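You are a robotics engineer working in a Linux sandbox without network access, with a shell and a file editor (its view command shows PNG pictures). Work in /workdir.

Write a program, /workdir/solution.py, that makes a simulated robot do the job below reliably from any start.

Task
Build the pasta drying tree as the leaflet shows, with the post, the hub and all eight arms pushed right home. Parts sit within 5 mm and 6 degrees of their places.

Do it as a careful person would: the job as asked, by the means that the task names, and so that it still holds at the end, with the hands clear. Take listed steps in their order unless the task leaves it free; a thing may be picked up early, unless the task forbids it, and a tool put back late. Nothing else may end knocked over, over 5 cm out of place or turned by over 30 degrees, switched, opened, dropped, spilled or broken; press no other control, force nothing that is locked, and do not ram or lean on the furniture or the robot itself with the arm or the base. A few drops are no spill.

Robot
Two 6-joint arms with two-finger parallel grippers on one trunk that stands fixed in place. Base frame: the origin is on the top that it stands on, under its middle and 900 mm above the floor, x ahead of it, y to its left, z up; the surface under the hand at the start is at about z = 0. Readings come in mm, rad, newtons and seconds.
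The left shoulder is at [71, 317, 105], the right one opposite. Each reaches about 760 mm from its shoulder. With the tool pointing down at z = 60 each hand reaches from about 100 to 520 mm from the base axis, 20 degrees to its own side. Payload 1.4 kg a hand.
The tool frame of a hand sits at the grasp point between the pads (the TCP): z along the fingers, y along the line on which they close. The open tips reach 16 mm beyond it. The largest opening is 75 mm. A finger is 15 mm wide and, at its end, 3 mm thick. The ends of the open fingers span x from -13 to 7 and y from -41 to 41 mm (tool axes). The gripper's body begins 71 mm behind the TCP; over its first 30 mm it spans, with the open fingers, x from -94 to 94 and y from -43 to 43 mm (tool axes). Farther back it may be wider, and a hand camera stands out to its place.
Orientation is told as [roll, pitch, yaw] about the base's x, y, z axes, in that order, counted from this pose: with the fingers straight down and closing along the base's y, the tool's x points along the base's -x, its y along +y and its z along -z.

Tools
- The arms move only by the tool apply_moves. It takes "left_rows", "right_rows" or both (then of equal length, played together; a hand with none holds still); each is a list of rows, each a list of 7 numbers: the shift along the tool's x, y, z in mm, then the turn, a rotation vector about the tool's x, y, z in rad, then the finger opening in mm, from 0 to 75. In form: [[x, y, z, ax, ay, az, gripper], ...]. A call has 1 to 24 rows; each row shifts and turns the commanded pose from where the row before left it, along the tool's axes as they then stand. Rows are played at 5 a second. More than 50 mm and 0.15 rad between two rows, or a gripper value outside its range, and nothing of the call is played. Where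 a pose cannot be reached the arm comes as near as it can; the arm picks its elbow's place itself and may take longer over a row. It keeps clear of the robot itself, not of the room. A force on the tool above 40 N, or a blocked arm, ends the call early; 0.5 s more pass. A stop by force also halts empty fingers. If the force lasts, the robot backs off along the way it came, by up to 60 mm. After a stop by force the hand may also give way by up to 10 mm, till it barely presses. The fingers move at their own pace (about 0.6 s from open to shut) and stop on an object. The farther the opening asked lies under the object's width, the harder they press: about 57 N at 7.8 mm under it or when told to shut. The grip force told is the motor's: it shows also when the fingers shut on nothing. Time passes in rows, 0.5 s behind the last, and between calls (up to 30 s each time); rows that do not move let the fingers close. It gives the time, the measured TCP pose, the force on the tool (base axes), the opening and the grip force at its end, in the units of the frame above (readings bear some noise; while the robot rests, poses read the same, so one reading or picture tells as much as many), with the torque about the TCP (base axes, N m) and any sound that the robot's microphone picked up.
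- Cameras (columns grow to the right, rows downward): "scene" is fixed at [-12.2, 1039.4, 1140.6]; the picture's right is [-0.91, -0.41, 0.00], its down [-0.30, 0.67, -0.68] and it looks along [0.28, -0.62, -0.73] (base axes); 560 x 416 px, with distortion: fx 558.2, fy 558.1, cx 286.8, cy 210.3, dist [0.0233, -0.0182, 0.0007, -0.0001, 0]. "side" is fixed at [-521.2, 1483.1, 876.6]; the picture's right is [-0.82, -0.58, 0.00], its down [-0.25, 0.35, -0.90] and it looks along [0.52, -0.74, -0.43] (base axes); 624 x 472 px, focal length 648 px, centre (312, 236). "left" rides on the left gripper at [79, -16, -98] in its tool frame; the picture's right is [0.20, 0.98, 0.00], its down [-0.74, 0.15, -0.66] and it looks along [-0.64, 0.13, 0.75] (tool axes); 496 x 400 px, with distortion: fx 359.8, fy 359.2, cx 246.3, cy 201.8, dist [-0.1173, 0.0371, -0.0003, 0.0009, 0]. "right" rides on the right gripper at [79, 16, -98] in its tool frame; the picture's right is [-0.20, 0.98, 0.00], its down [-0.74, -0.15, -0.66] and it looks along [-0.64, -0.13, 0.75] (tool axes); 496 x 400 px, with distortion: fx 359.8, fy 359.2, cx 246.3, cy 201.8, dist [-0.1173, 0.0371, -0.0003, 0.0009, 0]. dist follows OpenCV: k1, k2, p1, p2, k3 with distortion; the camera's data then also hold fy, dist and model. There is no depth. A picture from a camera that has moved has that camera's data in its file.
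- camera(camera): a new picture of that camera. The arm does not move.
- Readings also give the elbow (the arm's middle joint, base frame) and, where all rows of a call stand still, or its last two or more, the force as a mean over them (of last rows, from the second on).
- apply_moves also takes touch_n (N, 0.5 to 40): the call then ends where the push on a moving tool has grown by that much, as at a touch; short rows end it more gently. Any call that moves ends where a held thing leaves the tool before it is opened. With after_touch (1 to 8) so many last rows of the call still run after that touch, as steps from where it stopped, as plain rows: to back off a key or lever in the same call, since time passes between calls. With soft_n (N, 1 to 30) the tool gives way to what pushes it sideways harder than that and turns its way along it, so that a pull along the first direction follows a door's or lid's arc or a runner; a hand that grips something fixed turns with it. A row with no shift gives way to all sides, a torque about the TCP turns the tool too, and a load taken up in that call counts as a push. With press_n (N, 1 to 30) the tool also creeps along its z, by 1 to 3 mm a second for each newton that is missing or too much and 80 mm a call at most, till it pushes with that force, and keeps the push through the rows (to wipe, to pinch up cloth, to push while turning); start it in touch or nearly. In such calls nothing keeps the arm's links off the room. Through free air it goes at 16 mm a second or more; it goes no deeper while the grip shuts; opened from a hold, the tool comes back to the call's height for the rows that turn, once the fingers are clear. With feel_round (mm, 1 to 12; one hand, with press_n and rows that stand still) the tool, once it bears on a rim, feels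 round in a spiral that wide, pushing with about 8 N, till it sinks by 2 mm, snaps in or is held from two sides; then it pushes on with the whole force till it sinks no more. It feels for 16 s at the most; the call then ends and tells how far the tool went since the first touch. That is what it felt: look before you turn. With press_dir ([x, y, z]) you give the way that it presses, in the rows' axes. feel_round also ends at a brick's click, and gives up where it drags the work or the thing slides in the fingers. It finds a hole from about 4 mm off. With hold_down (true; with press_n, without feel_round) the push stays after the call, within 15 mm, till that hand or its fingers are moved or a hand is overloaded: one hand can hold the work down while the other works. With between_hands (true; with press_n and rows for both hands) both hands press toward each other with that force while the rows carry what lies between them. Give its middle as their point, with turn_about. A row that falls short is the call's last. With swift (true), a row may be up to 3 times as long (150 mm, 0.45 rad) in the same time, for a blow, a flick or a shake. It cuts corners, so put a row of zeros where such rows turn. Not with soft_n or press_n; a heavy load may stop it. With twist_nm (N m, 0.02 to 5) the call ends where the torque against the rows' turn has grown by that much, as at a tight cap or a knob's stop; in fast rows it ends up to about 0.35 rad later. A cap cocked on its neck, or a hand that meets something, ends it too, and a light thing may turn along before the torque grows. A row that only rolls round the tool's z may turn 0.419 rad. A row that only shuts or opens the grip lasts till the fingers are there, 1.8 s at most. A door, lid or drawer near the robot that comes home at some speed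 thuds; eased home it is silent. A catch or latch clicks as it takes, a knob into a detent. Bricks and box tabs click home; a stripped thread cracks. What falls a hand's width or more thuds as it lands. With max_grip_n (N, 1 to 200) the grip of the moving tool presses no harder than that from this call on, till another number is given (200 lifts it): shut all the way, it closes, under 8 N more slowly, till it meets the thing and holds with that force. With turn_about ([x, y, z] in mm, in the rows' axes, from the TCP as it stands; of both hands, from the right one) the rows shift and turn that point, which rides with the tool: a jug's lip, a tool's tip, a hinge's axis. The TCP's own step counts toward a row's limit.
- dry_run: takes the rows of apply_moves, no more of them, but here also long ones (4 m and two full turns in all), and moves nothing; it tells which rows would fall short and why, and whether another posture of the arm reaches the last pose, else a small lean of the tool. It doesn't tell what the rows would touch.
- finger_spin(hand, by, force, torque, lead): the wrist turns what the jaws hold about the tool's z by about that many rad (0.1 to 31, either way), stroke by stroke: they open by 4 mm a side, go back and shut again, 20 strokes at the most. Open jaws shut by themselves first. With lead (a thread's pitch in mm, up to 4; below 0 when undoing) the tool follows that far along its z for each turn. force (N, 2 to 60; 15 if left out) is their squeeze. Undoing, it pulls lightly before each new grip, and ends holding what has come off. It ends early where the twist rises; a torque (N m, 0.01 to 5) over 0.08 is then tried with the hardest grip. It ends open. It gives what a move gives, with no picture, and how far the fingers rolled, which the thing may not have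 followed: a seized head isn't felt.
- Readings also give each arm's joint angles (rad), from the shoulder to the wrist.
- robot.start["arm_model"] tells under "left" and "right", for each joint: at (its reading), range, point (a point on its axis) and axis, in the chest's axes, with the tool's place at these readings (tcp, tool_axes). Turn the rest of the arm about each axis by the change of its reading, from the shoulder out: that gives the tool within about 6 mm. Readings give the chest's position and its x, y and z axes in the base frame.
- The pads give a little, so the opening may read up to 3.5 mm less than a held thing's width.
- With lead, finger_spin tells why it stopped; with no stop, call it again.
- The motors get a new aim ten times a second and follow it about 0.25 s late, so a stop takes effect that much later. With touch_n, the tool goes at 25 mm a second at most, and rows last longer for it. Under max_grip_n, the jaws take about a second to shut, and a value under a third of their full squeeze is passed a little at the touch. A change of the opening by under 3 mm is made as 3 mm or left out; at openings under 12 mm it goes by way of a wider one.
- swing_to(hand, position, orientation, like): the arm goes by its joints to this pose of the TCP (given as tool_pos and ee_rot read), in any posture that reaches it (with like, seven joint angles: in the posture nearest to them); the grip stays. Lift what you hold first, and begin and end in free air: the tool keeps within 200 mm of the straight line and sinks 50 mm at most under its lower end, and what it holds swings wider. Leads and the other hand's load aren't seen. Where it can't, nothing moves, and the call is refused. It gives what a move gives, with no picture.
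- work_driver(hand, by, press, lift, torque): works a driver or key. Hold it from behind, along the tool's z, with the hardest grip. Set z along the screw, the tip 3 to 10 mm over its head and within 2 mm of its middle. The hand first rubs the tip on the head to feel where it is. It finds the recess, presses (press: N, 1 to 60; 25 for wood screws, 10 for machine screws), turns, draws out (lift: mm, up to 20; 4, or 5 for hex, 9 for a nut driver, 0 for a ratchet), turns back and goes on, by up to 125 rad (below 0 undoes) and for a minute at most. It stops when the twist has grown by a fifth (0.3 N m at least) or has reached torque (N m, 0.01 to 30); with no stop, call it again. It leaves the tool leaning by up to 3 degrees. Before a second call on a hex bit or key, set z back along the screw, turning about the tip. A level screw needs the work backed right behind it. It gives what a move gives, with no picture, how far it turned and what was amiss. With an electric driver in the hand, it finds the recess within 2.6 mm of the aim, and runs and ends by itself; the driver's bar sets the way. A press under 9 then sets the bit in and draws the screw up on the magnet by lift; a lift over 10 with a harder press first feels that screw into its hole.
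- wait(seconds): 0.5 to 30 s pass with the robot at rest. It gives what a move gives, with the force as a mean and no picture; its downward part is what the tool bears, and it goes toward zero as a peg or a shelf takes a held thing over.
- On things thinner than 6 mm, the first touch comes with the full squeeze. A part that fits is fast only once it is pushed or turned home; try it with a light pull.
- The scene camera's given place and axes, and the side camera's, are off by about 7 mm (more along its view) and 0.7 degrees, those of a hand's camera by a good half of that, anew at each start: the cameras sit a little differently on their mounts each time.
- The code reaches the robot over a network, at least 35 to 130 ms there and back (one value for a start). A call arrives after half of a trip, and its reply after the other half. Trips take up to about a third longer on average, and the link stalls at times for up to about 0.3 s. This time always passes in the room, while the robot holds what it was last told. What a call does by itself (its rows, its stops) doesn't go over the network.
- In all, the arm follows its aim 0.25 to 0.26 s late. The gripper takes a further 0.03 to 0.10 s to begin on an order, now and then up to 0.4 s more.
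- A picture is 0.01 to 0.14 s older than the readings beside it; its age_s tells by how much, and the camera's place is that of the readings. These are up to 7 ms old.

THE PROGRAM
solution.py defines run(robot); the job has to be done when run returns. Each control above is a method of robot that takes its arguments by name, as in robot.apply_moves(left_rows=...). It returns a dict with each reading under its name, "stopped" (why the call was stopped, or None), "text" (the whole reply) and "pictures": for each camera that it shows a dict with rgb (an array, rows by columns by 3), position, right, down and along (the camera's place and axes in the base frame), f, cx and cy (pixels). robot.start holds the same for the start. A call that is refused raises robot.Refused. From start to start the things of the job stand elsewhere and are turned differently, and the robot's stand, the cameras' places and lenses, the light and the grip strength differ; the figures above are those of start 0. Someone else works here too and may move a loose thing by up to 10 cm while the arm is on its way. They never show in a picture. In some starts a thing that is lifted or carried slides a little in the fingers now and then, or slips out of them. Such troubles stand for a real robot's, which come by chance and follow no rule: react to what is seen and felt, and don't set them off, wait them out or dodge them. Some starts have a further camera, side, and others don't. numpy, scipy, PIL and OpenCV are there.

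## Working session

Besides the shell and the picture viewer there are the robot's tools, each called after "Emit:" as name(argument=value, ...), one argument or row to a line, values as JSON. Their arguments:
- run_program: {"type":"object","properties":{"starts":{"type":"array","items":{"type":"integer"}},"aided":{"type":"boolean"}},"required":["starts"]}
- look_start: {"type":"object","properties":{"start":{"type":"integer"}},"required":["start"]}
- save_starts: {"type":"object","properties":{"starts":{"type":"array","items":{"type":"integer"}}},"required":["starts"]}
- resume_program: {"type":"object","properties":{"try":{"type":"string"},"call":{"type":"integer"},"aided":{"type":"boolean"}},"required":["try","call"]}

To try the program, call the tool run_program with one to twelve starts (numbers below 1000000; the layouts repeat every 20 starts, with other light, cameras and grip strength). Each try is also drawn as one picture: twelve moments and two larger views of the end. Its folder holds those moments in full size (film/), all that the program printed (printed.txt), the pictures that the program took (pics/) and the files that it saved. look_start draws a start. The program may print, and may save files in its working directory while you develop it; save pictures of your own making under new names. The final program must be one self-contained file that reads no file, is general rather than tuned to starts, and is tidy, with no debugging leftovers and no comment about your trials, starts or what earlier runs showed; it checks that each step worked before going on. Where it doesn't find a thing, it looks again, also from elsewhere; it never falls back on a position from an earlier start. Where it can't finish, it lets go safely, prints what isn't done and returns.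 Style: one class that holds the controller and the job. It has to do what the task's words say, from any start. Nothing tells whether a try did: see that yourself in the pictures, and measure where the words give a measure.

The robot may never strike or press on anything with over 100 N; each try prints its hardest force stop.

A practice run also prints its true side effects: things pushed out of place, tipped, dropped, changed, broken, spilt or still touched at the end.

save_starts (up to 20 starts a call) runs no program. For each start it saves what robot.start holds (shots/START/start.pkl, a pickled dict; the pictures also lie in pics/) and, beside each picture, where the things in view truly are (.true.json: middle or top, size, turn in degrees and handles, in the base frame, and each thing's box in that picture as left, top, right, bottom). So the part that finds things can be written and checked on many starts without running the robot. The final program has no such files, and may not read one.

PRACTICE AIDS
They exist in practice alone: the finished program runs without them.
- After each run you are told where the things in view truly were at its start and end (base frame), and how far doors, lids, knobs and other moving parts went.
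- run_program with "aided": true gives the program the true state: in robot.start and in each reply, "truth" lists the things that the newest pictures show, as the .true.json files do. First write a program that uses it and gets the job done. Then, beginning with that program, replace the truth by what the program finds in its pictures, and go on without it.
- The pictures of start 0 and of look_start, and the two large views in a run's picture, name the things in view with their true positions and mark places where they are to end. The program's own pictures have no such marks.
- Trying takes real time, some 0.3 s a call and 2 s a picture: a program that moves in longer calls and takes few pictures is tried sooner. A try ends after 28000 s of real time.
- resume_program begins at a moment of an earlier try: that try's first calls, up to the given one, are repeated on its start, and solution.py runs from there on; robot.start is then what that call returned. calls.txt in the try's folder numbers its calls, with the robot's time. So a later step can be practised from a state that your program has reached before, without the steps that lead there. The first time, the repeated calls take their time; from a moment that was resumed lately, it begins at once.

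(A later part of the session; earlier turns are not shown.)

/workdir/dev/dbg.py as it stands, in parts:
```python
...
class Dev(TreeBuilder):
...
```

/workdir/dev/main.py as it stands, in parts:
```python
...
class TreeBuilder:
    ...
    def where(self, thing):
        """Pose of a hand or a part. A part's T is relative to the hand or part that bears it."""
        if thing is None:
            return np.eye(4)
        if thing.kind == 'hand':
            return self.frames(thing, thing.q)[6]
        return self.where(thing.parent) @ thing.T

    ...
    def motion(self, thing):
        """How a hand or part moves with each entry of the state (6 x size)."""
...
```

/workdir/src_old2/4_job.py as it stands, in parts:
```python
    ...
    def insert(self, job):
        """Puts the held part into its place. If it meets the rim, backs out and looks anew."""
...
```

```bash
cd /workdir; cat dev/dbg.py; cat dev/mk.sh; cat dev/hack.py; cat dev/lg.sh; cat dev/fin.py; sed -n 256,335p src/4_job.py
```

```text
"""Development harness: logs calls, draws overlays, saves checkpoints."""
import sys, pickle, time, copy, os, traceback
import numpy as np, cv2
sys.path.insert(0,'/workdir/dev')
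import main
from main import *
np.set_printoptions(suppress=True, precision=2, linewidth=200)
class Proxy:
    def __init__(s, robot):
        s._r=robot; s.log=[('start',{},robot.start)]; s.start=robot.start; s.Refused=robot.Refused; s.f=open('log.pkl','wb'); pickle.dump(s.log[0],s.f)
    def __getattr__(s, name):
        f=getattr(s._r,name)
        def call(**kw):
            r=f(**kw)
            if name=='dry_run':
                if 'every row' not in r['text']: print('   dry',r['text'][:200].replace('hand would fall short','')) 
                return r
            pickle.dump((name,kw,{**r,'pictures':{c:{**p,'rgb':None} for c,p in (r.get('pictures') or {}).items()}}),s.f); s.f.flush(); s.log.append((name,kw,{k:v for k,v in r.items() if k not in('pictures','text')}))
            extra={k:v for k,v in r.items() if not k.startswith(('left_','right_','chest')) and 'joints allow' not in k and k not in ('stopped','text','pictures','truth','time_s','taken','stops so far')}
            if r.get('stopped') or extra: print('   !',len(s.log)-1,r.get('stopped'),extra)
            return r
        return call
def overlay(b, shot, sc=2):
    im=cv2.resize(shot.image[:,:,::-1].clip(0,255).astype(np.uint8),None,fx=sc,fy=sc,interpolation=cv2.INTER_CUBIC)
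    for e in b.edges(shot,b.known()+[shot.arm]):
        b.locate_edge(shot,e,3); hit=e.found&(abs(e.offset)<0.8+e.noise)
        for p,h in zip((e.pixels+.5)*sc-.5,hit): cv2.circle(im,tuple(np.round(p).astype(int)),1,(255,0,0) if h else (0,0,255),-1)
    return im
import copyreg
def _mk(): return Rec()
copyreg.pickle(Rec,lambda r:(_mk,(),r.__dict__))
def upgrade(d):
    from types import SimpleNamespace as SN
    m={id(x):Rec(**x.__dict__) for x in d['arms']+d['parts']}
    f=lambda v:[f(x) for x in v] if isinstance(v,list) else m.get(id(v),v)
    for r in m.values(): r.__dict__.update({k:f(v) for k,v in r.__dict__.items()})
    return {k:f(v) for k,v in d.items()}
def state(b):
    return {k:v for k,v in b.__dict__.items() if k not in('robot','reply','last')}
class Dev(TreeBuilder):
    def __init__(s, robot, ckpt=None):
        os.makedirs('ov',exist_ok=True); os.makedirs('st',exist_ok=True)
        p=Proxy(robot); s.base_call=0
        if ckpt:
            s.__dict__.update(pickle.load(open(ckpt,"rb"))); s.robot=p; s.base_call=int(os.path.basename(ckpt)[:4]); s.reply=robot.start
        else: super().__init__(p)
    @property
    def n(s): return len(s.robot.log)-1+s.base_call
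    def mark(s,tag=''):
        pickle.dump(state(s),open('st/%04d%s.pkl'%(s.n,tag),'wb'))
        if tag: print('== mark',s.n,tag,'t',s.reply.get('time_s'))
    def shot(s,arm,pic):
        s.last=TreeBuilder.shot(s,arm,pic); return s.last
    def nm(s,p): return p.kind+str(s.parts.index(p)) if p.kind=='rod' else p.kind
    def look(s,arm,*a,**k):
        s.mark(); t=time.process_time(); s.fits=[]
        before=s.eye(arm); P=[None if p.T is None else inv(before)@s.where(p) for p in s.parts]
        snap=s.snapshot(); ab=[p.absent for p in s.parts]
        seen=super().look(arm,*a,**k); e=s.eye(arm)
        d=[(s.nm(p),'new' if T is None else round(float(norm((inv(e)@s.where(p)-T)[:3,3])),1)) for p,T in zip(s.parts,P) if p in seen]
        lost=[s.nm(p) for p,T in zip(s.parts,P) if T is not None and p.T is None]
        ab=[s.nm(p) for p,a in zip(s.parts,ab) if p.absent>a]
        print('look',s.n,arm.name[0],' '.join('%s:%s'%x for x in d),'LOST %s'%lost if lost else '','ABSENT %s'%ab if ab else '','| '+' '.join(s.fits),'%.1fs'%(time.process_time()-t))
        cv2.imwrite('ov/%04d.jpg'%s.n,overlay(s,s.last,1.5),[1,85]); s.spy()
        return seen
    def fit(s,shot,things,**k):
        r=super().fit(shot,things,**k)
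        if not k: s.__dict__.setdefault('fits',[]).append('%.0f'%shot.surprise+('-'+','.join(s.nm(p) for p in r[1] if p.kind!='hand') if r[1] else ''))
        return r
    def spy(s):
        """tells when a loose part has truly moved"""
        r=s.robot.log[-1][2]; old=s.__dict__.setdefault('spied',[])
        for x in r.get('truth') or []:
            if x['name'].startswith('drying') and 'leaflet' not in x['name'] and x['centre'][2]<60 and not (s.job and s.job.arm.held and x['name'].endswith({'rod':'arm'}.get(s.job.part.kind,s.job.part.kind)) and norm(s.where(s.job.part)[:3,3]-x['centre'])<30):
                if not any(n==x['name'] and norm(np.subtract(c,x['centre']))<8 for n,c in old):
                    old.append((x['name'],x['centre']))
                    if len(old)>11: print('   TRUE new place',x['name'],x['centre'],x.get('yaw'),x.get('tilt'))
    def tell(s,*w):
        if w[0]=='trouble':
            if not isinstance(w[1],RuntimeError): traceback.print_exc(file=sys.stdout)
            return
        print(*w)
        if w[0].strip() in ('inspect','lag','ready') and s.truth(): print('        ',s.truth(s.job.place if s.job else s.places[w[1]]))
    def truth(s,place=None):
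        for n,k,r in s.robot.log[::-1]:
            if n=='camera': return trod(s,r,(s.where(s.hub)@place.seats[0,0])[:3,3] if place and place.kind=='rod' else None) if r.get('truth') else None
    def advance(s):
        s.mark('job'); super().advance()
    def dump(s):
        for p in s.known():
            T=s.where(p); G=s.motion(p); C=inv(screw(T))@G; sd=np.sqrt(np.diag(C@s.cov@C.T))*[1,1,1,57.3,57.3,57.3]
            print('  ',s.nm(p),T[:3,3],'z',T[:3,2],'x',T[:3,0],'sd',sd)
        for a in s.arms:
            print('  ',a.name,np.degrees(a.errors[:30]).reshape(5,6).round(2).tolist(),a.errors[30:]*np.r_[1,1,1,57.3,57.3,57.3,1,1,1,57.3,57.3,57.3,1])
    def save(s): pass
def guard(f):
    def run(robot):
        box=[]; out=sys.stdout; sys.stdout=open('out.txt','w',buffering=1); t=time.time()
        try: f(robot,box)
        except Exception: traceback.print_exc(file=sys.stdout)
        finally:
            if box: box[0].save()
            sys.stdout.close(); sys.stdout=out
            L=open('out.txt').read().splitlines()
            print('\n'.join([l[:150] for l in L if l.startswith(('Set','Not','Trace')) or 'Error' in l][:14]+['real %.0f s, cpu %.0f s'%(time.time()-t,time.process_time())]))
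    return run
def tru(b,names=('post','hub','foot')):
    r=b.robot.log[-1][2]; out=[]
    t=r.get('truth') or []
    if isinstance(t,dict): t=t.get('things',t)
    for x in t:
        if any(x['name'].endswith(n) for n in names): out.append((x['name'].split()[-1],x['centre'],x.get('yaw'),x.get('tilt')))
    return out
def resume(robot,box,run,tag):
    import glob
    b=Dev(robot,sorted(glob.glob('/workdir/runs/%s/st/*%s.pkl'%(run if '_' in str(run) else '%03d_*'%run,tag)))[-1]); box.append(b); return b
DEG=np.array([1,1,1,57.3,57.3,57.3])
def trod(b,r=None,near=None):
    """true rods near the hub: radial distance of the middle, height over the hub's middle, azimuth, tilt"""
    t=(r or b.robot.log[-1][2]).get('truth') or []
    hub=[x for x in t if x['name'].endswith('hub')]
    if not hub or hub[0]['centre'][2]<200: return [(x['name'].split()[-1],x['centre'],x['yaw'],x['tilt']) for x in t if x['name'][-4:] in ('post','foot')]
    h=np.array(hub[0]['centre']); out=[]
    for x in t:
        if x['name']=='drying arm' and x['centre'][2]>200 and (near is None or norm(near-x['centre'])<55):
            d=np.array(x['centre'])-h
            out.append('r%.1f dz%.0f az%.0f tilt%s'%(np.hypot(*d[:2]),d[2],np.degrees(np.arctan2(d[1],d[0])),x['tilt']))
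    return 'hub %s yaw %s tilt %s | '%(h,hub[0]['yaw'],hub[0]['tilt'])+' | '.join(out)
cat /workdir/src/[0-9]_*.py > /workdir/dev/main.py
import os
os.environ['OMP_NUM_THREADS']=os.environ['OPENBLAS_NUM_THREADS']='1'
import sys; sys.path.insert(0,'/workdir/dev')
from dbg import *
import main
def which(robot):
    for n in range(100,140):
        s=pickle.load(open(f'/workdir/shots/{n}/start.pkl','rb'))
        if np.allclose(s['pictures']['scene']['position'],robot.start['pictures']['scene']['position'],atol=.01): return n
class Detour(Dev):
    def choose(s):
        job=super().choose(); done=s.__dict__.setdefault('done',[])
        if done.count(job.part.kind)<(2 if job.part.kind=='rod' else 1) and not any(job.part is p for p in s.__dict__.setdefault('moved',[])):
            done.append(job.part.kind); s.moved.append(job.part); job.detour=True
        return job
    def free_spots(s,part):
        spots=super().free_spots(part)
        return spots[norm(spots[:,:2,3]-part.origin[:2,3],axis=1)>30] if s.job.detour else spots
class Astray(Dev):
    def draw_foot(s,job):
        keep=main.WORKPLACE
        if s.places[0].pushes==0: main.WORKPLACE=shift([-40,20,0])@keep@spin(Z,.12)
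        try: super().draw_foot(job)
        finally: main.WORKPLACE=keep
    def choose(s):
        if sum(p.home for p in s.places)==4 and not s.__dict__.get('once'):
            s.once=True; return s.choose_again(s.places[0])
        return super().choose()
class Again(Dev):
    def inspect(s,places):
        job=super().inspect(places)
        if not job and len(places)==1 and places[0].pushes==1 and s.places.index(places[0]) in (0,1,2,5,7,8): return s.choose_again(places[0])
        return job
class Slide(Dev):
    def pick(s,job):
        k=s.parts.index(job.part); done=s.__dict__.setdefault('done',[]); first=k not in done and not job.again; done.append(k)
        if first and k==1: job.part.T=job.part.T@shift(s.sign*55*Z); print('HACK post',s.sign*55)
        super().pick(job)
        if first and k>2: d=s.sign*(-1)**k*(4+1.5*k); job.part.T=job.part.T@shift(d*Z); print('HACK rod',d)
        if first and k==2: job.part.T=twist([5*s.sign,0,4,0,.1*s.sign,0])@job.part.T; print('HACK hub')
@guard
def run(robot,box):
    n=which(robot); print('which',n); C=Dev
    if n in (102,105): C=Detour
    if n in (103,107): C=Astray
    if n in (110,111): C=Again
    if n in (113,114): C=Slide; C.sign=(-1)**n
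    b=C(robot); box.append(b); b.build()
grep -vE "^look .*\| [0-9]{1,2} [0-9.]+s$|sight|seat room|^         |== mark|lag|ready|None \{'stops so far" /workdir/runs/$1/out.txt | uniq | cut -c1-${2:-190}
import re,subprocess
subprocess.run(['sh','/workdir/dev/mk.sh'])
s=open('/workdir/dev/main.py').read()
s=s.replace("    def tell(self, *words):\n        pass\n\n","")
s=re.sub(r"(?m)^ *self\.tell\(.*\n","",s)
s=s.replace("        seen = self.fit(self.snap(self.other(job.arm)), tree + [job.part])[0]\n","        self.fit(self.snap(self.other(job.arm)), tree + [job.part])\n")
assert 'tell(' not in s
compile(s,'solution.py','exec')
for k,l in enumerate(s.splitlines()):
    if len(l)>120: print('long',k+1,len(l),l.strip()[:80])
open('/workdir/solution.py','w').write(s); print(len(s.splitlines()),'lines')
            options.append((min(room.max(), 6), later, spots[(room.clip(None, 12) - tools[:, 2, 2]).argmax()]))
            if later > (9 if len(options) > 1 or job.detour else 3):
                break
        return max(options, key=lambda option: option[:2])[2]

    def set_down(self, job):
        """Lays the held part back on the bench."""
        arm, part, spot = job.arm, job.part, self.choose_spot(job)
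        self.tell('set down', spot[:3, 3])
        if hasattr(job, 'grasp'):
            self.shunned.append(job.grasp)
        self.park(self.other(arm))
        self.go(arm, self.aim(arm, shift(50 * Z) @ spot @ inv(part.T)))
        self.look(arm)
        self.slide(arm, shift(8 * Z) @ spot @ inv(part.T), 8)
        self.servo(arm, shift(Z) @ spot @ inv(part.T))
        self.fingers(arm, KIT[part.kind].opening)
        arm.held = self.job = None
        self.put(part, None, spot, 3, 3)
        self.slide(arm, self.where(arm) @ shift(-60 * Z))
        self.look(arm)

    # ---------------------------------------------------------------- lining up

    def seat_pose(self, job):
        return self.where(job.place.base) @ job.seat

    def tool_for(self, job, out):
        """The tool pose that holds the job's part this far out of its seat."""
        return self.seat_pose(job) @ shift(out * Z) @ inv(job.part.T)

    def miss(self, part, place):
        """How far the part's leading point is beside and out of where it belongs."""
        lead = [KIT[part.kind].lead * Z]
        return (carry(inv(self.where(place.base) @ place.seats[0, 0]) @ self.where(part), lead) - lead)[0]

    def doubt(self, part, base, weights):
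        """Covariance of the part's leading point against the base, weighted along the part's axes."""
        G, T = self.motion(part) - self.motion(base), self.where(part)
        J = G[:3] + np.cross(G[3:].T, carry(T, [KIT[part.kind].lead * Z])).T
        J = T[:3, :3] * weights @ T[:3, :3].T @ J
        return J @ self.cov @ J.T

    def hover(self, job, out):
        """Carries the part to the roomiest of its seats, stopping this far out if there is room."""
        self.require(job.place.base)
        seats = job.place.seats[0]
        room = self.seat_room(job.arm, job.place, seats, inv(job.part.T))
        self.tell('   seat room', room.max())
        if room.max() <= 0:
            self.set_down(job)
            raise RuntimeError(f'the {job.part.kind} sits badly in the fingers')
        job.seat = seats[room.argmax()]
        self.park(self.other(job.arm))
        outs = np.linspace(KIT[job.part.kind].depth + 14, out, 5)
        tools = np.array([self.tool_for(job, out) for out in outs])
        room = self.margin(job.arm, tools[:, None], width=job.arm.width, alone=True, ignore=[job.place.base])
        best = (np.minimum.accumulate(room).clip(None, 10) + outs / 100).argmax()
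        self.go(job.arm, *self.aim(job.arm, tools[[best, 0]]))

    def watch(self, arm, part, base, dislike, extra=()):
        """Has a free hand look at a part and its base."""
        post = [-130, -100, -30, 40] if part.parent in self.arms else [-90, 100, 120, 130, 140]
        marks = {'post': (post, ring(80, FOOT_HEIGHT, 6), 310),
                 'hub': ([0, 0, 20, 40, 60], np.outer([40, 90, 130], Z), 190),
                 'rod': ([-80, -55, 55, 85, 88], ring(HUB_RADIUS, 17, 5), 235)}
        levels, points, distance = marks[part.kind]
        own = np.vstack([np.outer(levels, Z)] + [ring(HUB_RADIUS, 0, 4)] * (part is self.hub))
        points = np.vstack([carry(self.where(part), own), carry(self.where(base), points)])
        return self.view(arm, points, distance, dislike, extra)

    def assist(self, job, dislike):
        """Has the other hand watch the job, out of the way that the working hand is to take."""
        way = [self.tool_for(job, 0), self.tool_for(job, 0) @ shift(-35 * Z), self.tool_for(job, 30)]
        extra = np.concatenate(self.balls(job.arm, self.aim(job.arm, np.array(way)))[2:], 1).reshape(-1, 4)
        base = self.where(job.place.base)
        seen = self.watch(self.other(job.arm), job.part, job.place.base, dislike, extra)
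        if job.place.base.T is None or norm((self.where(job.place.base) - base)[:3] * [20, 20, 20, 1]) > 25:
            raise RuntimeError(f'the {job.place.base.kind} has been moved')
        return seen
```

```bash
cd /workdir; cat src/3_move.py
```

```text
    # ---------------------------------------------------------------- planning

    @staticmethod
    def hand_balls(arm, width):
        side = -1 if arm.name == 'left' else 1
        balls = [beads([-44, 0, -180], [-44, 0, -110], 31), [[86, 17 * side, -106, 17]],
                 beads([-10, 3 * side, -118], [70, 15 * side, -108], 8)]
        balls += [beads([-78, y, -86], [-8, y, -86], 19) for y in (-27, 0, 27)]
        carriage = max(13, 31 - width / 2)  # a shut finger's carriage stands out on the far side
        finger = np.vstack([[[0, 1.5, 11, 5.5], [1, 2.5, 2, 6], [-11, 2, 2, 5.5], [-1, 4, -10, 8],
                             [-20, 3, -10, 7], [-4, 7, -24, 11], [-29, 5, -24, 10]],
                            beads([-46, 9, -43], [-6, 11, -43], 13),
                            beads([-72, carriage, -63], [-6, carriage, -60], 15)])
        return np.vstack(balls + [(finger + [0, width / 2, 0, 0]) * [1, s, 1, 1] for s in (-1, 1)])

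    def balls(self, arm, q, width=None):
        """Spheres round the base, upper arm, forearm, wrist and hand. The hand is as it is now,
        with what it holds, or else empty and open by this width."""
        frames = self.frames(arm, q)
        hand = self.hand_balls(arm, arm.width if width is None else width)
        if arm.held and width is None:
            hand = np.vstack([hand, carry_balls(arm.held.T, KIT[arm.held.kind].balls)])
        return [carry_balls(T, balls) for T, balls in zip(frames[:4] + frames[6:], arm.balls + [hand])]

    @staticmethod
    def between(balls, others):
        """Smallest gap between two sets of spheres."""
        a, b = balls[..., :3], others[..., :3]
        squares = (a * a).sum(-1)[..., None] + (b * b).sum(-1)[..., None, :] - 2 * a @ b.swapaxes(-1, -2)
        return (np.sqrt(squares.clip(0)) - balls[..., 3:] - others[..., None, :, 3]).min((-1, -2))

    def part_gap(self, balls, ignore=()):
        """Smallest gap between spheres and the parts that no hand holds."""
        gap = np.full(balls.shape[:-2], 99.0)
        for part in self.known():
            if part not in ignore and part.parent not in self.arms:
                x, y, z = np.moveaxis(carry(inv(self.where(part)), balls[..., :3]), -1, 0)
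                for radius, z0, z1 in KIT[part.kind].hull:
                    out, over = np.hypot(x, y) - radius, np.maximum(z0 - z, z - z1)
                    apart = np.hypot(out.clip(0), over.clip(0)) + np.maximum(out, over).clip(None, 0)
                    gap = np.minimum(gap, (apart - balls[..., 3]).min(-1))
        return gap

    def room_gap(self, balls):
        """Smallest gap to the board, the robot's mast and mounting plates, the leaflet that leans
        back at the far side of the bench area and the clutter round that area."""
        x, y, z, radius = np.moveaxis(balls, -1, 0)
        (_, y0), (x1, y1) = self.bench
        sides = np.maximum.reduce([np.minimum(y - y0, y1 - y), z - 200, 180 - x])
        slope = np.minimum.reduce([0.85 * (x1 - x) + 0.52 * z, y - y0 - 150, y1 - 150 - y])
        front = np.maximum.reduce([x1 - x, z - 280, slope])
        mast = np.hypot((x - 20).clip(0), y) - 50
        x2, y2, _ = self.left.links[0][:3, 3]
        plates = np.maximum(abs(x - x2) - 40, 0.7 * (abs(abs(y) - y2) + z) - 105)
        board = np.where(radius < 7.5, z + 10, z) - BOARD
        return (np.minimum.reduce([sides, front, mast, plates, board]) - radius).min(-1)

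    def clearance(self, arm, q, ignore=(), width=None, alone=False, extra=()):
        """Smallest gap between the arm at q and anything else, extra spheres included."""
        base, upper, *outer = self.balls(arm, q, width=width)
        moving = np.concatenate(outer, -2)
        whole = np.concatenate([upper + [0, 0, 0, 8], moving], -2)  # the elbow's place is least sure
        gaps = [self.room_gap(moving), self.part_gap(whole, ignore),
                self.between(np.concatenate(outer[1:], -2), np.concatenate([base, upper], -2)) - 12]
        if len(extra):
            gaps.append(self.between(whole, extra))
        if not alone:
            other = self.other(arm)
            gaps.append(self.between(moving, np.vstack(self.balls(other, other.q))) - 10)
        return np.minimum.reduce(gaps)

    def other(self, arm):
        return self.left if arm is self.right else self.right

    def margin(self, arm, tools, **options):
        """For rows of tool poses: the least slack or clearance."""
        q = self.aim(arm, tools.reshape(-1, *tools.shape[-3:]))
        room = self.slack(arm, q).min(-1)
        near = np.flatnonzero(room > 0)
        for k in np.array_split(near, 1 + len(near) * q.shape[1] // 150) if len(near) else ():
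            room[k] = np.minimum(room[k], self.clearance(arm, q[k], **options).min(-1))
        return room.reshape(tools.shape[:-3])

    def route(self, arm, goal):
        """Waypoints of a clear way to these joint angles, or None. It grows a random tree from
        either end, and asks for less room the longer it takes."""
        def clearance(q):
            return np.minimum.reduce([self.clearance(arm, q)]
                                     + [norm((q - bar) * LEVERS, axis=1) / 2 - 20 for bar in arm.barred])

        ends = np.array([arm.goal, goal])
        room, slack, wanted = clearance(ends), min(self.slack(arm, ends).min(), 6), 22

        def clear(a, b):
            q = np.linspace(a, b, int(norm((b - a) * LEVERS) / 14) + 2)
            away = norm((q[:, None] - ends) * LEVERS, axis=-1)
            return (self.slack(arm, q).min() > slack - 1e-6
                    and (clearance(q) > np.minimum((room - 2 + away / 12).min(1), wanted)).all())

        trees = [[[end]] for end in ends]
        path = list(ends) if clear(*ends) else None
        for k in range(0 if path else 1500):
            wanted = max(22 - k / 40, 13)
            target = ends[0] + self.rng.random() * (goal - ends[0])
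            target += self.rng.normal(size=6) * self.rng.uniform(0.1, 0.3 + k / 500)
            target = target.clip(arm.limits[0] + 0.07, arm.limits[1] - 0.07)
            grown, facing = (min(tree, key=lambda branch: norm((branch[-1] - target) * LEVERS))
                             for tree in (trees[k % 2], trees[1 - k % 2]))
            way = target - grown[-1]
            node = grown[-1] + way * min(1, self.rng.uniform(30, 220) / norm(way * LEVERS))
            if clear(grown[-1], node):
                trees[k % 2].append(grown + [node])
                if clear(node, facing[-1]):
                    path = (grown + [node] + facing[::-1])[::-1 if k % 2 else 1]
                    break
        if path is None:
            return None
        short = [0]
        while short[-1] < len(path) - 1:
            short.append(next(k for k in range(len(path) - 1, short[-1], -1)
                              if k == short[-1] + 1 or clear(path[short[-1]], path[k])))
        return np.array([path[k] for k in short[1:]])

    def viewpoints(self, arm, points, distance, dislike, extra):
        """Joint angles from which the camera sees these points, best first: along a line of sight
        that the function dislike rates low."""
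        point = np.mean(points, 0)
        heading = np.arctan2(*(point - arm.links[0][:3, 3])[1::-1])
        yaw, pitch, roll, column, row, far = self.rng.uniform(
            [-2.4, -0.6, -2.2, -0.3, -0.4, 0.8], [2.4, 2.0, 2.2, 0.3, 0.05, 1.6], (30000, 6)).T
        eyes = spin(Z, heading + yaw) @ spin(Y, -pitch) @ DOWN @ spin(Z, roll) @ self.mount(arm)
        rays = np.einsum('nij,nj->ni', eyes[:, :3, :3], unit(np.c_[column, row, np.ones(len(row))]))
        eyes[:, :3, 3] = point - distance * far[:, None] * rays
        q = self.aim(arm, eyes @ inv(self.mount(arm)))
        easy = (self.slack(arm, q) > 9) & (abs(q[:, 4]) < radians(67))
        q, eyes, rays, far = (a[easy] for a in (q, eyes, rays, far))
        seen = carry(inv(eyes), points).reshape(-1, 3)
        hidden = (abs(seen[:, :2]) > seen[:, 2:] * [0.66, 0.52]).any(1)
        for solid in self.finger_solids(arm.width):
            hidden |= self.beyond(self.hull(carry(inv(self.mount(arm)), solid)), seen) < 0.03
        hidden = hidden.reshape(len(q), len(points))
        cost = dislike(rays) + abs(far - 1) + norm((q - arm.q) * LEVERS, axis=1) / 3000
        order, other = np.argsort(cost + 2 * hidden.mean(1)), self.other(arm)
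        screens = np.vstack(self.balls(other, other.q, other.width))
        clear = []
        for k in range(0, len(order), 100):
            batch = order[k:k + 100]
            clear += list(batch[self.clearance(arm, q[batch], extra=extra) > 22])
            if len(clear) > 40:
                break
        for k in clear:
            hidden[k] |= self.screened(eyes[k, :3, 3], points, screens)
        return q[sorted(clear, key=lambda k: cost[k] + 2 * hidden[k].mean())]

    # ---------------------------------------------------------------- moving

    def play(self, arm, path):
        """Sends joint commands as rows. Where the robot would meet itself, it notes that instead."""
        for k in range(0, len(path), 24):
            tools = self.chain(arm, np.vstack([arm.sent, path[k:k + 24]]))[6]
            steps = untwist(inv(tools[:-1]) @ tools[1:])
            rows = {arm.name + '_rows': np.c_[steps, np.full(len(steps), arm.grip)].tolist()}
            short = abs(steps).max() > 1e-6 and re.search(r'short: row (\d+)', self.robot.dry_run(**rows)['text'])
            if short:
                arm.goal = arm.sent - arm.trim
                arm.barred.append(path[k + int(short[1]) - 1])
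                raise RuntimeError(f'the {arm.name} arm cannot go that way')
            reply = self.robot.apply_moves(**rows)
            arm.sent = path[k:k + 24][-1]
            self.note(reply)
            if reply['stopped'] or any('out of reach' in key for key in reply):
                arm.sent, arm.goal, arm.trim = arm.q, arm.q, np.zeros(6)
                raise RuntimeError(f"the move was stopped: {reply['stopped'] or 'out of reach'}")

    def follow(self, arm, waypoints, pace, rest=1):
        """Moves through joint waypoints at about pace mm a row."""
        arm.goal = waypoints[-1]
        nodes = np.vstack([arm.sent, np.clip(waypoints + arm.trim, *arm.limits + [[0.004], [-0.004]])])
        fine = np.vstack([nodes[:1]] + [np.linspace(a, b, 21)[1:] for a, b in zip(nodes, nodes[1:])])
        tools = self.chain(arm, fine)[6]
        steps = untwist(inv(tools[:-1]) @ tools[1:])
        length = np.cumsum(np.maximum(norm(steps[:, :3], axis=1), 230 * norm(steps[:, 3:], axis=1)) + 1e-6)
        count = int(length[-1] / pace) + 1
        at = np.r_[np.arange(1, count + 1) / count, np.ones(rest)] * length[-1]
        self.play(arm, np.array([np.interp(at, np.r_[0, length], column) for column in fine.T]).T)

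    def travel(self, arm, goal):
        """Tries ways to these joint angles till the robot accepts one, and tells whether it did."""
        arm.barred = []
        for tries in range(6):
            barred = any(norm((goal - bar) * LEVERS) < 20 for bar in arm.barred)
            waypoints = None if barred or self.slack(arm, goal) < 0 else self.route(arm, goal)
            if waypoints is None:
                break
            arm.trim = np.zeros(6)
            try:
                self.follow(arm, waypoints, 28, rest=2)
                return True
            except RuntimeError:
                if len(arm.barred) == tries:
                    raise
        return False

    def go(self, arm, *goals):
        """Goes to the first of these joint angles to which there is a clear way."""
        if not any(self.travel(arm, goal) for goal in goals):
            raise RuntimeError(f'there is no clear way for the {arm.name} arm')
        if arm.held:
            self.shake(arm.held, 1.5)

    def straight(self, arm, T):
        """Joint waypoints of the straight line to the tool pose T."""
        start = self.frames(arm, arm.goal)[6]
        q = self.aim(arm, start @ twist(np.linspace(0, 1, 9)[1:, None] * untwist(inv(start) @ T)))
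        if self.slack(arm, q).min() < 0:
            raise RuntimeError(f'the {arm.name} arm is at a joint limit')
        return q

    def slide(self, arm, T, pace=12.0):
        self.follow(arm, self.straight(arm, T), pace)

    def servo(self, arm, T, gain=0.6):
        """A short, slow move. Friction leaves the joints off their goals, so a share of the last
        miss is added to the commands."""
        arm.trim = arm.trim + gain * (arm.goal - arm.q)
        self.slide(arm, T, 4)

    def fingers(self, arm, opening):
        arm.grip = float(opening)
        self.play(arm, np.tile(arm.sent, (4, 1)))

    def view(self, arm, points, distance, dislike, extra=()):
        """Looks at some points from a good place. Gives the parts that the picture confirms."""
        if arm.grip < 70:
            self.fingers(arm, 75)
        goals = self.viewpoints(arm, np.asarray(points, float), distance, dislike, extra)
        if not len(goals):
            return []
        self.go(arm, *goals[:9:3])
        return self.look(arm)

    def park(self, arm):
        goal = radians([85 * np.sign(arm.links[0][1, 3]), -120, 105, 75, 0, 0])
        if norm(arm.goal - goal) > 0.01:
            self.go(arm, goal)
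```

```bash
cd /workdir; cat src/1_kin.py
```

```text
    # ---------------------------------------------------------------- kinematics

    def make_arm(self, name):
        """Link lengths, joint limits and collision spheres from the robot's own arm model."""
        start = self.robot.start
        model = {key: np.array(value) for key, value in start['arm_model'][name].items()}
        chest = pose(np.array(start['chest axes']).T, start['chest position'])
        point = carry(chest, model['point'][JOINTS])
        axis = unit(model['axis'][JOINTS] @ chest[:3, :3].T)
        tool = chest @ twist(untwist(pose(model['tool_axes'].T, model['tcp'])))
        wrist = point[5] + axis[5] * ((point[4] - point[5]) @ axis[5])
        lengths = [norm((point[1] - point[0])[:2]), norm(point[2] - point[1]),
                   norm(point[3] - point[2]), norm(wrist - point[3]), 0]
        flange = spin(Y, pi / 2) @ shift((tool[:3, 3] - wrist) @ tool[:3, :3])
        links = [shift([*point[0][:2], point[1][2]])] + [shift(d * X) for d in lengths] + [flange]
        arm = Rec(name=name, kind='hand', links=links, slots=self.reserve(len(ARM_ERRORS)),
                  errors=USUAL_ERRORS.copy(), way=np.zeros(6), trim=np.zeros(6), grip=75.0, held=None,
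                  barred=[], tints=[])
        q = self.solve(arm, tool)
        frames = self.chain(arm, q)
        sign = np.sign([frames[k][:3, :3] @ AXES[k] @ axis[k] for k in range(6)])
        arm.limits = np.sort(q + sign * (model['range'][JOINTS].T - model['at'][JOINTS]), 0)
        arm.limits[0, 2] = radians(8)  # the elbow stays bent one way
        arm.limits[:, 4] = radians([-78, 78])  # near the wrist's singular pose the readings go astray
        upper, fore, hand = lengths[1:4]
        knee = [14, 0, 58]
        arm.balls = [beads([0, 0, -85], [15, 0, 0], 45), beads(40 * X, upper * X, 38),
                     np.vstack([beads(0 * X, knee, 42), beads(knee, fore * X, 34)]),
                     np.vstack([beads(-12 * Y, 12 * Y, 36), beads(35 * X, hand * X, 36),
                                beads([hand, 0, 45], [hand, 0, 62], 37)])]
        reading = self.reading(start, name)
        arm.lens = inv(reading) @ self.camera_pose(start['pictures'][name])
        arm.q = arm.goal = arm.sent = self.solve(arm, reading)
        return arm

    @staticmethod
    def reading(reply, name):
        turn = Rotation.from_euler('xyz', reply[name + '_ee_rot']).as_matrix()
        return pose(turn, reply[name + '_tool_pos']) @ DOWN

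    @staticmethod
    def camera_pose(picture):
        axes = np.array([picture['right'], picture['down'], picture['along']]).T
        return twist(untwist(pose(axes, picture['position'])))

    @staticmethod
    def chain(arm, q, T=np.eye(4)):
        """Frames of the six links and the tool of a flawless arm."""
        frames = []
        for k in range(6):
            T = T @ arm.links[k] @ spin(AXES[k], q[..., k])
            frames.append(T)
        return frames + [T @ arm.links[6]]

    @staticmethod
    def solve(arm, T):
        """Joint angles of a flawless arm; out of reach, the elbow comes out straight."""
        wrist = T @ inv(arm.links[6])
        x, y, z = np.moveaxis(wrist[..., :3, 3] - arm.links[0][:3, 3], -1, 0)
        azimuth = np.arctan2(y, x)
        R = spin(Z, -azimuth) @ wrist
        yaw, pitch = np.arcsin(R[..., 1, 0].clip(-1, 1)), np.arctan2(-R[..., 2, 0], R[..., 0, 0])
        offset, upper, fore, hand = (link[0, 3] for link in arm.links[1:5])
        r, z = np.hypot(x, y) - offset - hand * np.cos(pitch), z + hand * np.sin(pitch)
        bend = np.arccos(np.clip((r * r + z * z - upper ** 2 - fore ** 2) / (2 * upper * fore), -1, 1))
        lift = -np.arctan2(z, r) - np.arctan2(fore * np.sin(bend), upper + fore * np.cos(bend))
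        R = spin(Z, -yaw) @ spin(Y, -pitch) @ R
        roll = np.arctan2(R[..., 2, 1], R[..., 1, 1])
        return np.stack([azimuth, lift, bend, pitch - lift - bend, yaw, roll], -1)

    @staticmethod
    def torques(frames, point, force):
        """Joint torques (N m) from a force at a point."""
        return np.stack([(np.cross(point - F[..., :3, 3], force) * (F[..., :3, :3] @ a)).sum(-1)
                         for F, a in zip(frames, AXES)], -1) / 1000

    def error_terms(self, arm, q):
        """What the five kinds of joint error are multiplied by."""
        frames = self.chain(arm, q)
        torque = sum(
            self.torques(frames, carry(frames[k], [centre])[..., 0, :], -9.81 * mass * Z)
            * (np.arange(6) <= k) for k, mass, centre in MASSES)
        return np.stack(np.broadcast_arrays(1.0, torque, np.tanh(torque / 0.05), arm.way, 1.0), -2)

    def joint_errors(self, arm, q):
        return (self.error_terms(arm, q) * arm.errors[:30].reshape(5, 6)).sum(-2)

    @staticmethod
    def base(arm):
        return arm.links[0] @ twist(arm.errors[BASE]) @ inv(arm.links[0])

    def frames(self, arm, q):
        """Where the links and the tool truly are at the reading q."""
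        return self.chain(arm, q + self.joint_errors(arm, q), self.base(arm))

    def aim(self, arm, T):
        """The reading at which the tool truly is at T."""
        q = self.solve(arm, inv(self.base(arm)) @ T)
        return q - self.joint_errors(arm, q - self.joint_errors(arm, q))

    @staticmethod
    def slack(arm, q):
        """Room left: in half degrees to the nearest joint limit, and in mm to full stretch.
        The wrist also keeps ahead of the base's axis."""
        lengths = [link[0, 3] for link in arm.links[1:5]]
        ahead = lengths[0] + np.cos(np.cumsum(q[..., 1:4], -1)) @ lengths[1:]
        stretch = (lengths[1] + lengths[2]) * (1 - np.cos(q[..., 2] / 2)) - 1.3
        angle = np.minimum(q - arm.limits[0], arm.limits[1] - q).min(-1)
        return np.minimum.reduce([2 * np.degrees(angle), stretch, 0.4 * (ahead - 30)])

    # ---------------------------------------------------------------- the filter

    def where(self, thing):
        """Pose of a hand or a part. A part's T is relative to the hand or part that bears it."""
        if thing is None:
            return np.eye(4)
        if thing.kind == 'hand':
            return self.frames(thing, thing.q)[6]
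        return self.where(thing.parent) @ thing.T

    def eye(self, arm):
        return self.where(arm) @ self.mount(arm)

    @staticmethod
    def mount(arm):
        return arm.lens @ twist(arm.errors[MOUNT])

    def motion(self, thing):
        """How a hand or part moves with each entry of the state (6 x size)."""
        if thing is not None and thing.kind != 'hand':
            G = self.motion(thing.parent)
            G[:, thing.slots] += screw(self.where(thing))
            return G
        G = np.zeros((6, self.size))
        if thing is not None:
            joints = np.array([screw(F)[:, 3:] @ a for F, a in zip(self.frames(thing, thing.q), AXES)])
            G[:, thing.slots[:30]] = np.tile(joints.T, 5) * self.error_terms(thing, thing.q).ravel()
            G[:, thing.slots[BASE]] = screw(thing.links[0])
        return G

    def nudge(self, step):
        for arm in self.arms:
            arm.errors = arm.errors + step[arm.slots]
        for part in self.known():
            part.T = part.T @ twist(step[part.slots])

    def known(self):
        return [part for part in self.parts if part.T is not None]

    def put(self, part, parent, T, mm, degrees):
        """Starts a part afresh at T on its parent, with this spread along and about its axes."""
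        part.parent, part.T = parent, T
        self.cov[part.slots] = self.cov[:, part.slots] = 0
        self.loosen(part, mm, degrees)

    def attach(self, part, parent, turn=np.eye(4)):
        """Lets another hand or part bear a part. A turn renames the axes of a symmetric part."""
        T = self.where(part) @ turn
        A = np.eye(self.size)
        A[part.slots] = inv(screw(T)) @ (self.motion(part) - self.motion(parent))
        self.cov = A @ self.cov @ A.T
        part.parent, part.T = parent, inv(self.where(parent)) @ T

    def loosen(self, part, mm, degrees, about=np.eye(4)):
        """Allows for the part having moved, along and about the axes of a frame on it."""
        spread = screw(about) * np.r_[np.ones(3) * mm, np.ones(3) * radians(degrees)]
        self.cov[np.ix_(part.slots, part.slots)] += spread @ spread.T

    def note(self, reply):
        """Takes in new readings. An arm that has moved forgets its posture-bound error."""
        self.reply = reply
        for arm in self.arms:
            q = self.solve(arm, self.reading(reply, arm.name))
            keep = np.exp(-norm(q - arm.q) / 0.8)
            slots = arm.slots[DRIFT]
            self.cov[slots] *= keep
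            self.cov[:, slots] *= keep
            self.cov[slots, slots] += (1 - keep ** 2) * ARM_ERRORS[DRIFT] ** 2
            arm.errors[DRIFT] *= keep
            arm.way = np.clip(arm.way + (q - arm.q) / radians(0.15), -1, 1)
            arm.q, arm.width = q, reply[arm.name + '_gripper_width']
```

```bash
cd /workdir; cat > tmp/side.py <<'E'
import sys,pickle,glob,numpy as np
def load(run):
    f=open(f'runs/{run}/log.pkl','rb'); L=[]
    while True:
        try: L.append(pickle.load(f))
        except EOFError: return L
for run in sys.argv[1:]:
    L=load(run); ser={}; print(run,len(L))
    for n,(name,kw,r) in enumerate(L):
        t=r.get('truth') or []
        if name!='camera' or not t: continue
        hub=[x for x in t if x['name'].endswith('hub')]
        if not hub or hub[0]['centre'][2]<280 or hub[0]['centre'][2]>286: continue
        h=np.array(hub[0]['centre']); y=hub[0]['yaw']
        for x in t:
            if x['name']=='drying arm' and x['centre'][2]>260:
                d=np.array(x['centre'])-h; r_=np.hypot(*d[:2])
                if r_>110: continue
                a=np.degrees(np.arctan2(d[1],d[0])); off=(a-y+22.5)%45-22.5
                k=int(round((a-off)/45))*45
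                held=min(r['left_gripper_width'],r['right_gripper_width'])<16 and min(np.linalg.norm(np.subtract(r[s+'_tool_pos'],x['centre'])) for s in('left','right') if r[s+'_gripper_width']<16)<55
                ser.setdefault(k,[]).append('%s%+.0f'%('h' if held else '',np.radians(off)*r_))
    for k,v in ser.items():
        out=[];
        for s in v:
            if out and out[-1][0]==s: out[-1][1]+=1
            else: out.append([s,1])
        print('  %4d'%k,' '.join(s if c==1 else '%s*%d'%(s,c) for s,c in out))
E
ls runs | grep -E '^04[01]'; python tmp/side.py 041_start102 041_start105 041_start110 041_start115
```

```text
040_start100
040_start101
040_start102
040_start103
040_start104
040_start106
040_start122
040_start62
041_start102
041_start103
041_start105
041_start107
041_start110
041_start111
041_start113
041_start114
041_start115
041_start116
041_start102 231Traceback (most recent call last):
  File "/workdir/tmp/side.py", line 21, in <module>
    held=min(r['left_gripper_width'],r['right_gripper_width'])<16 and min(np.linalg.norm(np.subtract(r[s+'_tool_pos'],x['centre'])) for s in('left','right') if r[s+'_gripper_width']<16)<55
             ~^^^^^^^^^^^^^^^^^^^^^^
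KeyError: 'left_gripper_width'
```

```bash
cd /workdir; python - <<'E'
import re
s=open('tmp/side.py').read()
s=s.replace("        t=r.get('truth') or []\n","        t=r.get('truth') or []\n        if 'left_gripper_width' in r: last=r\n        r=last\n")
open('tmp/side.py','w').write(s)
E
python tmp/side.py 040_start100 040_start101 040_start103 040_start104 040_start106 042_start102 042_start105; cat dev/aided.py 2>/dev/null | head; cat dev/full.py
```

```text
040_start100 480
   -90 h-1 +0*4 +1*6 +0*2 +1*10 +0*2 +2*10 +0 +2 +1*13 +2 +4 +3*23 +2*2 +3*10 +2*2 +3*8
     0 h-2 h-3 -1*12 -0*10 -1 +0 -2*13 -1 +1 +0*35 -1 +0*9
    90 h+0 +2*10 +0 -1 -4*14 -3 -2*11 -3 -2*4 -3*19 -4*2 -5*8
   180 h-1 -1*13 -3*24 -4*2 -3*11 -4 -5*8
    45 h+1 +1*10 +3*25 +2*10
   -45 h+1 -0*4 +1*7 -0 +1*11 +0 +1*9
  -135 h+1 +1*10 +2*2 +3*8
   135 h-0 h+0 -0*8
040_start101 492
   180 h-0 +1*14 +3 +4*10 +2 +3*11 +4 +3 +4*11 +3 +4*10 +3*13 +4*11 +5 +3*12
   -90 h-0*2 +2*10 +1 +2 +1*10 +2 +1 +2*10 +1*12 -0 +1 -0*4 +0*6 -0 +2*14 +3*10
     0 h+1*2 +1*10 +3 +4*13 +3*10 +2 +3 +2*10 +3 +4*12 +3 +4*11
    90 h+2 +2*10 +0*2 -1*10 -2 -1*12 -0*11 +1 -2 -0 -1*10
    45 h+3 +2*11 +3 +2*10 +3 +4*12 +2 +5 +4*10
   135 h+1 +3*4 +4*18 +6 +3 +4 +3*10
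   -45 h+1 +3*12 +4 +5*10
  -135 h+1*2 +2*10
040_start103 516
   180 h-3 h-4 -3*4 -4*7 -2 -3*12 -2 -3 -2*12 -3 -2 -3*23 -2*13 -3 -4 -3*22
   -90 h-0 -0*12 -1*14 -3 -2*11 -3*2 -2*24 -3*13 -2*11
     0 h-1 -0*13 -1 +0*10 -1*13 +0*2 +1*11 -1*12 -0 +0*11
    90 h+0 +0*10 -3 -2 -3*11 -2 -1*12 -2*2 -3*10 -2*12
    45 h+1 +0*11 +3 +4*13 +3 +2*10 +3 +4*11
   -45 h+1 +1*11 -3 -4 -3*11 -1*11
   135 h-1 -1*10 +1 +2*11
  -135 h+0 -0*10
040_start104 615
   -90 h-2 -1*24 -2 +0*10 -1 -2 +0*10 -1*18 -2*2 -1*15 +0*4 -1*4 -0*2 +2*14 +1*30
     0 h+0 +0*11 +1*2 +2*10 +1 +0 +1*28 +0*2 +1*10 +2 +0*4 +2*4 +3*6 +4 +3*14 +2*18 +3*11
   180 h-1*2 +1*11 +0 +2*12 +1*27 +2 +1*5 +2*4 +1*2 +0 -1*3 +1*14 -1*17 +0 -0 -1*11
    90 h-1 +0*10 -2 -1 -2*16 -3*2 -2*11 -3*4 -2*8 -4*2 -2 -3*13 -4 -5*16 -4*13
    45 h+2 +1*17 +2 +4*10 +5 +2*4 +4 +3*7 +1*2 +3 +1*43
  -135 h-2 h-1 -1*9 +0 +1 +2*4 +3*4 +2 +1*5 +3 +4*13 +2*17 +3 +2*12
   135 h+0 h+1 +0*4 h-0*6 h+3*2 h+1*2 h+3 h-0 h-2 -1*16 -0*2 -1*11
   -45 h-1 -1*11
040_start106 460
   180 h-2 h-0 -0*10 +1*20 +2*8 +1*11 +2 +1 +2*11 +1*25 +2*9
     0 h+0*2 +1*10 +0 +3 +2*11 +3 +4 +3*10 +4 +3 +5*10 +3*12 +4 +3*11 +4*2 +3*9
    90 h+1 -0*11 -2*12 -1 -2 -1*10 -2*12 -1*2 -2*10 -1*11
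   -90 h+0 h-0 -0*4 -1*6 -2 -4 -1*10 -2 -3*11 -2 -3 -2*10 -3*2 -2*9
   135 h+0 h-0 +1*10 +3 +2*11 +3 +2*12 +4 +3*9
   -45 h-1 +1*10 +2 +1*11 +2*2 +3*9
  -135 h-0 +1*10 +2 +4*10
    45 h+2 +1*9
042_start102 553
   -90 h-1 h-2 -1*16 -0 -1*10 +0 -0 -2*11 -0 -1 -2*11 -1 -2*12 -1*13 -2*12 -1*25
   180 h+0 h-0 -1*10 +0 +4 +2*11 +4 +2 +3*29 +4*6 +3*13 +2 +3*25
     0 h-1 +0*11 +2 +1 +0*11 +1 +0*11 -0 +0 +1*4 +0*7 +1 +0*11 +1*26
    90 h+1 h-2 -1*11 -2 -3*11 -2 -3*25 -2 -3*24
    45 h-0 -1*10 +2*2 +3*4 +2*19 +3*2 +2*24
   135 h+1 -0*4 +1*6 +2 +1*13 +2*25
   -45 h-1 -2*12 -1*25
  -135 h-1 -1*24
042_start105 525
    90 h-2 h-1 -1*4 +0*11 +2 +4*24 +3 +2*11 +3 +4*12 +3 +2*11 +3 +4 +2*10 +1 +2*7
   -90 h+0 +1*10 +2*2 +3*11 +1*2 +2*10 +3*27 +1*10 +2*8
     0 h+1 +4*11 +3 +2 +3*10 +4*13 +3*12 +4*2 +2*10 +3 +2*7
   180 h+0 +0*12 -2*12 -3 -4*10 -3*12 -5 -4*7
    45 h+3 +2*11 +1 +3*11 +4*2 +2*10 +3*8
   -45 h+1 +1*10 +2*2 +1*10 +2*8
   135 h-1 h+1 +0*10 -0 +1*7
  -135 h-0*2 -1*6
import os
os.environ['OMP_NUM_THREADS']=os.environ['OPENBLAS_NUM_THREADS']='1'
import sys; sys.path.insert(0,'/workdir/dev')
from dbg import *
@guard
def run(robot,box):
    b=Dev(robot); box.append(b); b.build()
```

```bash
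cd /workdir; cat > tmp/side2.py <<'E'
import sys,pickle,glob,os
sys.path.insert(0,'/workdir/dev')
from dbg import *
def load(run):
    f=open(f'runs/{run}/log.pkl','rb'); L=[]
    while True:
        try: L.append(pickle.load(f))
        except EOFError: return L
E=[]
for run in sys.argv[1:]:
    L=load(run); st=sorted(glob.glob(f'runs/{run}/st/*.pkl'))[-1]
    b=Dev.__new__(Dev); b.__dict__.update(pickle.load(open(st,'rb')))
    n=int(os.path.basename(st)[:4])
    t=[r['truth'] for name,kw,r in L[n-40:] if name=='camera' and r.get('truth')]
    t=max(t[::-1],key=lambda t:sum(x['name'] in('drying arm','drying tree hub') for x in t))
    hub=[x for x in t if x['name'].endswith('hub')][0]; h=np.array(hub['centre']); y=hub['yaw']
    H=b.where(b.hub); out=[]; e=[]
    for pl in b.places[2:]:
        if not pl.part: continue
        S=H@pl.seats[0,0]; P=b.where(pl.part); m=(inv(S)@P)[:3,3]
        side=np.cross(Z,S[:3,2])@(P-S)[:3,3]
        x=min((x for x in t if x['name']=='drying arm'),key=lambda x:norm(x['centre']-h-(P[:3,3]-H[:3,3]-30*Z)))
        d=np.array(x['centre'])-h; a=np.degrees(np.arctan2(d[1],d[0])); off=np.radians((a-y+22.5)%45-22.5)*np.hypot(*d[:2])
        G=b.motion(pl.part)-b.motion(b.hub); J=np.cross(Z,S[:3,2])@(G[:3]+np.cross(G[3:].T,P[:3,3]).T)
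        out.append('%+.1f/%+.1f(%.1f) v%.1f'%(side,off,np.sqrt(J@b.cov@J),m[0])); e.append(side-off)
    G=b.motion(b.hub)-b.motion(b.post)
    print(run,' '.join(out),'| mean %.1f sd %.1f'%(np.mean(e),np.std(e)))
E
python tmp/side2.py $(ls runs | grep -E '^04[02]')
```

```text
040_start100 -1.4/+0.5(0.3) v-3.8 +0.6/+1.8(0.3) v-4.4 -5.4/-4.6(0.5) v-4.3 -1.3/-0.4(0.3) v-3.3 -5.1/-4.6(0.3) v-3.6 +1.2/+3.0(0.3) v-2.5 +1.6/+3.3(0.2) v-3.7 -0.2/+1.0(0.3) v-3.8 | mean -1.2 sd 0.5
040_start101 +2.2/+4.1(0.3) v-4.1 +2.0/+4.1(0.2) v-4.1 -2.9/-1.0(0.2) v-3.7 +1.4/+3.2(0.2) v-3.8 +1.3/+2.8(0.2) v-3.8 -0.7/+2.3(0.2) v-3.2 +0.3/+3.1(0.2) v-4.1 +1.8/+4.6(0.2) v-4.1 | mean -2.2 sd 0.5
040_start102 +1.3/+1.1(0.3) v-3.7 +2.7/+2.0(0.3) v-3.8 -3.8/-4.0(0.2) v-3.9 -0.1/-0.2(0.2) v-3.4 -3.5/-3.0(0.3) v-3.9 +2.7/+4.2(0.3) v-4.1 +3.1/+3.3(0.3) v-4.1 +3.0/+2.8(0.3) v-4.0 | mean -0.1 sd 0.6
040_start103 +0.7/+0.3(0.2) v-4.1 +3.7/+3.8(0.2) v-4.2 -2.1/-1.6(0.3) v-4.2 +1.6/+2.4(0.3) v-4.2 -2.7/-2.6(0.3) v-3.8 -0.4/-0.4(0.2) v-3.3 -1.0/-1.6(0.2) v-3.7 -1.0/-1.2(0.2) v-3.9 | mean -0.0 sd 0.4
040_start104 +2.7/+3.3(0.3) v-3.7 +1.2/+1.4(0.3) v-4.4 -3.7/-4.0(0.4) v-3.9 -0.0/-0.8(0.4) v-3.5 -0.6/-1.0(0.3) v-3.6 +2.0/+2.0(0.3) v-3.7 +0.9/+1.1(0.3) v-3.7 -0.9/-0.8(0.3) v-3.8 | mean 0.1 sd 0.4
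040_start106 +2.7/+3.4(0.3) v-4.2 +0.0/+1.0(0.3) v-3.1 -2.2/-0.7(0.2) v-4.1 +1.6/+3.0(0.2) v-3.7 +0.4/+2.3(0.3) v-3.5 +1.6/+3.8(0.3) v-3.8 -3.5/-1.6(0.2) v-3.7 +1.2/+3.2(0.2) v-4.0 | mean -1.6 sd 0.5
040_start122 +1.0/+1.8(0.3) v-3.9 +2.3/+3.2(0.3) v-4.0 -4.2/-3.1(0.3) v-4.2 +1.1/+1.8(0.3) v-2.9 -4.0/-4.1(0.3) v-3.6 +1.3/+1.0(0.2) v-3.9 +0.5/+0.8(0.3) v-3.7 -1.5/-1.2(0.3) v-3.7 | mean -0.4 sd 0.5
040_start62 +2.6/+3.1(0.3) v-4.0 +1.1/+1.2(0.3) v-4.1 -3.9/-4.0(0.3) v-4.2 -2.0/-1.4(0.3) v-3.1 -3.9/-3.0(0.3) v-3.7 +2.6/+2.8(0.3) v-3.5 +2.1/+2.3(0.3) v-3.7 +2.8/+2.8(0.3) v-3.9 | mean -0.3 sd 0.3
042_start102 +1.5/+1.1(0.2) v-4.3 +2.6/+2.0(0.2) v-4.0 -3.0/-3.0(0.2) v-3.9 +1.2/+2.0(0.2) v-3.7 +3.0/+3.1(0.2) v-3.6 -1.0/-0.8(0.2) v-2.8 -0.4/-0.8(0.2) v-3.9 -1.1/-1.4(0.2) v-4.1 | mean 0.1 sd 0.4
042_start103 +0.0/+2.6(0.2) v-4.5 +1.5/+3.6(0.2) v-4.8 +1.0/+3.6(0.2) v-4.5 -0.2/+1.5(0.3) v-3.2 -0.9/+0.6(0.2) v-3.3 +1.5/+2.9(0.2) v-3.4 +0.1/+1.6(0.2) v-3.4 -1.4/+0.0(0.2) v-3.9 | mean -1.9 sd 0.5
042_start105 +2.5/+2.3(0.3) v-4.2 +2.3/+3.0(0.4) v-4.2 +1.9/+2.3(0.3) v-3.8 +1.1/+1.0(0.3) v-3.9 -4.5/-4.5(0.4) v-4.0 -0.7/-1.2(0.3) v-2.6 +2.0/+2.3(0.5) v-3.8 +1.8/+1.6(0.3) v-4.0 | mean -0.0 sd 0.4
042_start107 -1.3/-1.8(0.3) v-4.1 +1.0/-0.0(0.2) v-3.1 +2.1/+1.1(0.2) v-4.0 +3.3/+2.8(0.2) v-3.7 -0.9/-2.0(0.2) v-3.8 +2.9/+2.0(0.3) v-3.7 -1.3/-2.0(0.2) v-3.9 -0.8/-0.8(0.2) v-4.0 | mean 0.7 sd 0.3
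042_start110 +3.3/+3.9(0.2) v-4.0 +3.0/+3.2(0.2) v-3.9 -1.6/-1.2(0.2) v-3.9 -1.8/-1.8(0.2) v-3.9 -3.3/-4.1(0.2) v-4.0 +0.5/-0.4(0.2) v-3.5 +0.1/-0.2(0.2) v-3.9 -0.5/-1.2(0.3) v-3.9 | mean 0.2 sd 0.5
042_start111 +1.1/+0.6(0.2) v-4.0 -1.5/-1.7(0.3) v-3.1 -2.6/-1.5(0.3) v-3.7 -3.1/-2.2(0.2) v-3.6 +1.8/+2.8(0.3) v-3.9 +2.9/+3.6(0.2) v-3.6 +0.7/+0.8(0.3) v-4.1 -1.2/-0.8(0.2) v-4.3 | mean -0.4 sd 0.5
042_start113 +0.5/+0.2(0.3) v-3.9 +2.9/+3.4(0.3) v-4.0 -2.1/-2.0(0.3) v-3.8 +0.2/+0.6(0.2) v-2.6 -1.7/-1.8(0.3) v-3.6 -0.2/-0.0(0.3) v-3.7 +2.5/+2.3(0.4) v-3.9 +1.2/+0.6(0.3) v-3.9 | mean 0.0 sd 0.4
042_start114 +3.2/+2.8(0.3) v-4.0 +2.9/+2.2(0.3) v-4.0 -1.8/-2.3(0.4) v-3.7 +0.4/-0.0(0.3) v-4.0 -1.6/-2.1(0.3) v-4.2 -0.3/-0.3(0.2) v-4.0 +1.7/+1.6(0.4) v-3.8 +2.2/+2.8(0.5) v-4.2 | mean 0.2 sd 0.4
```

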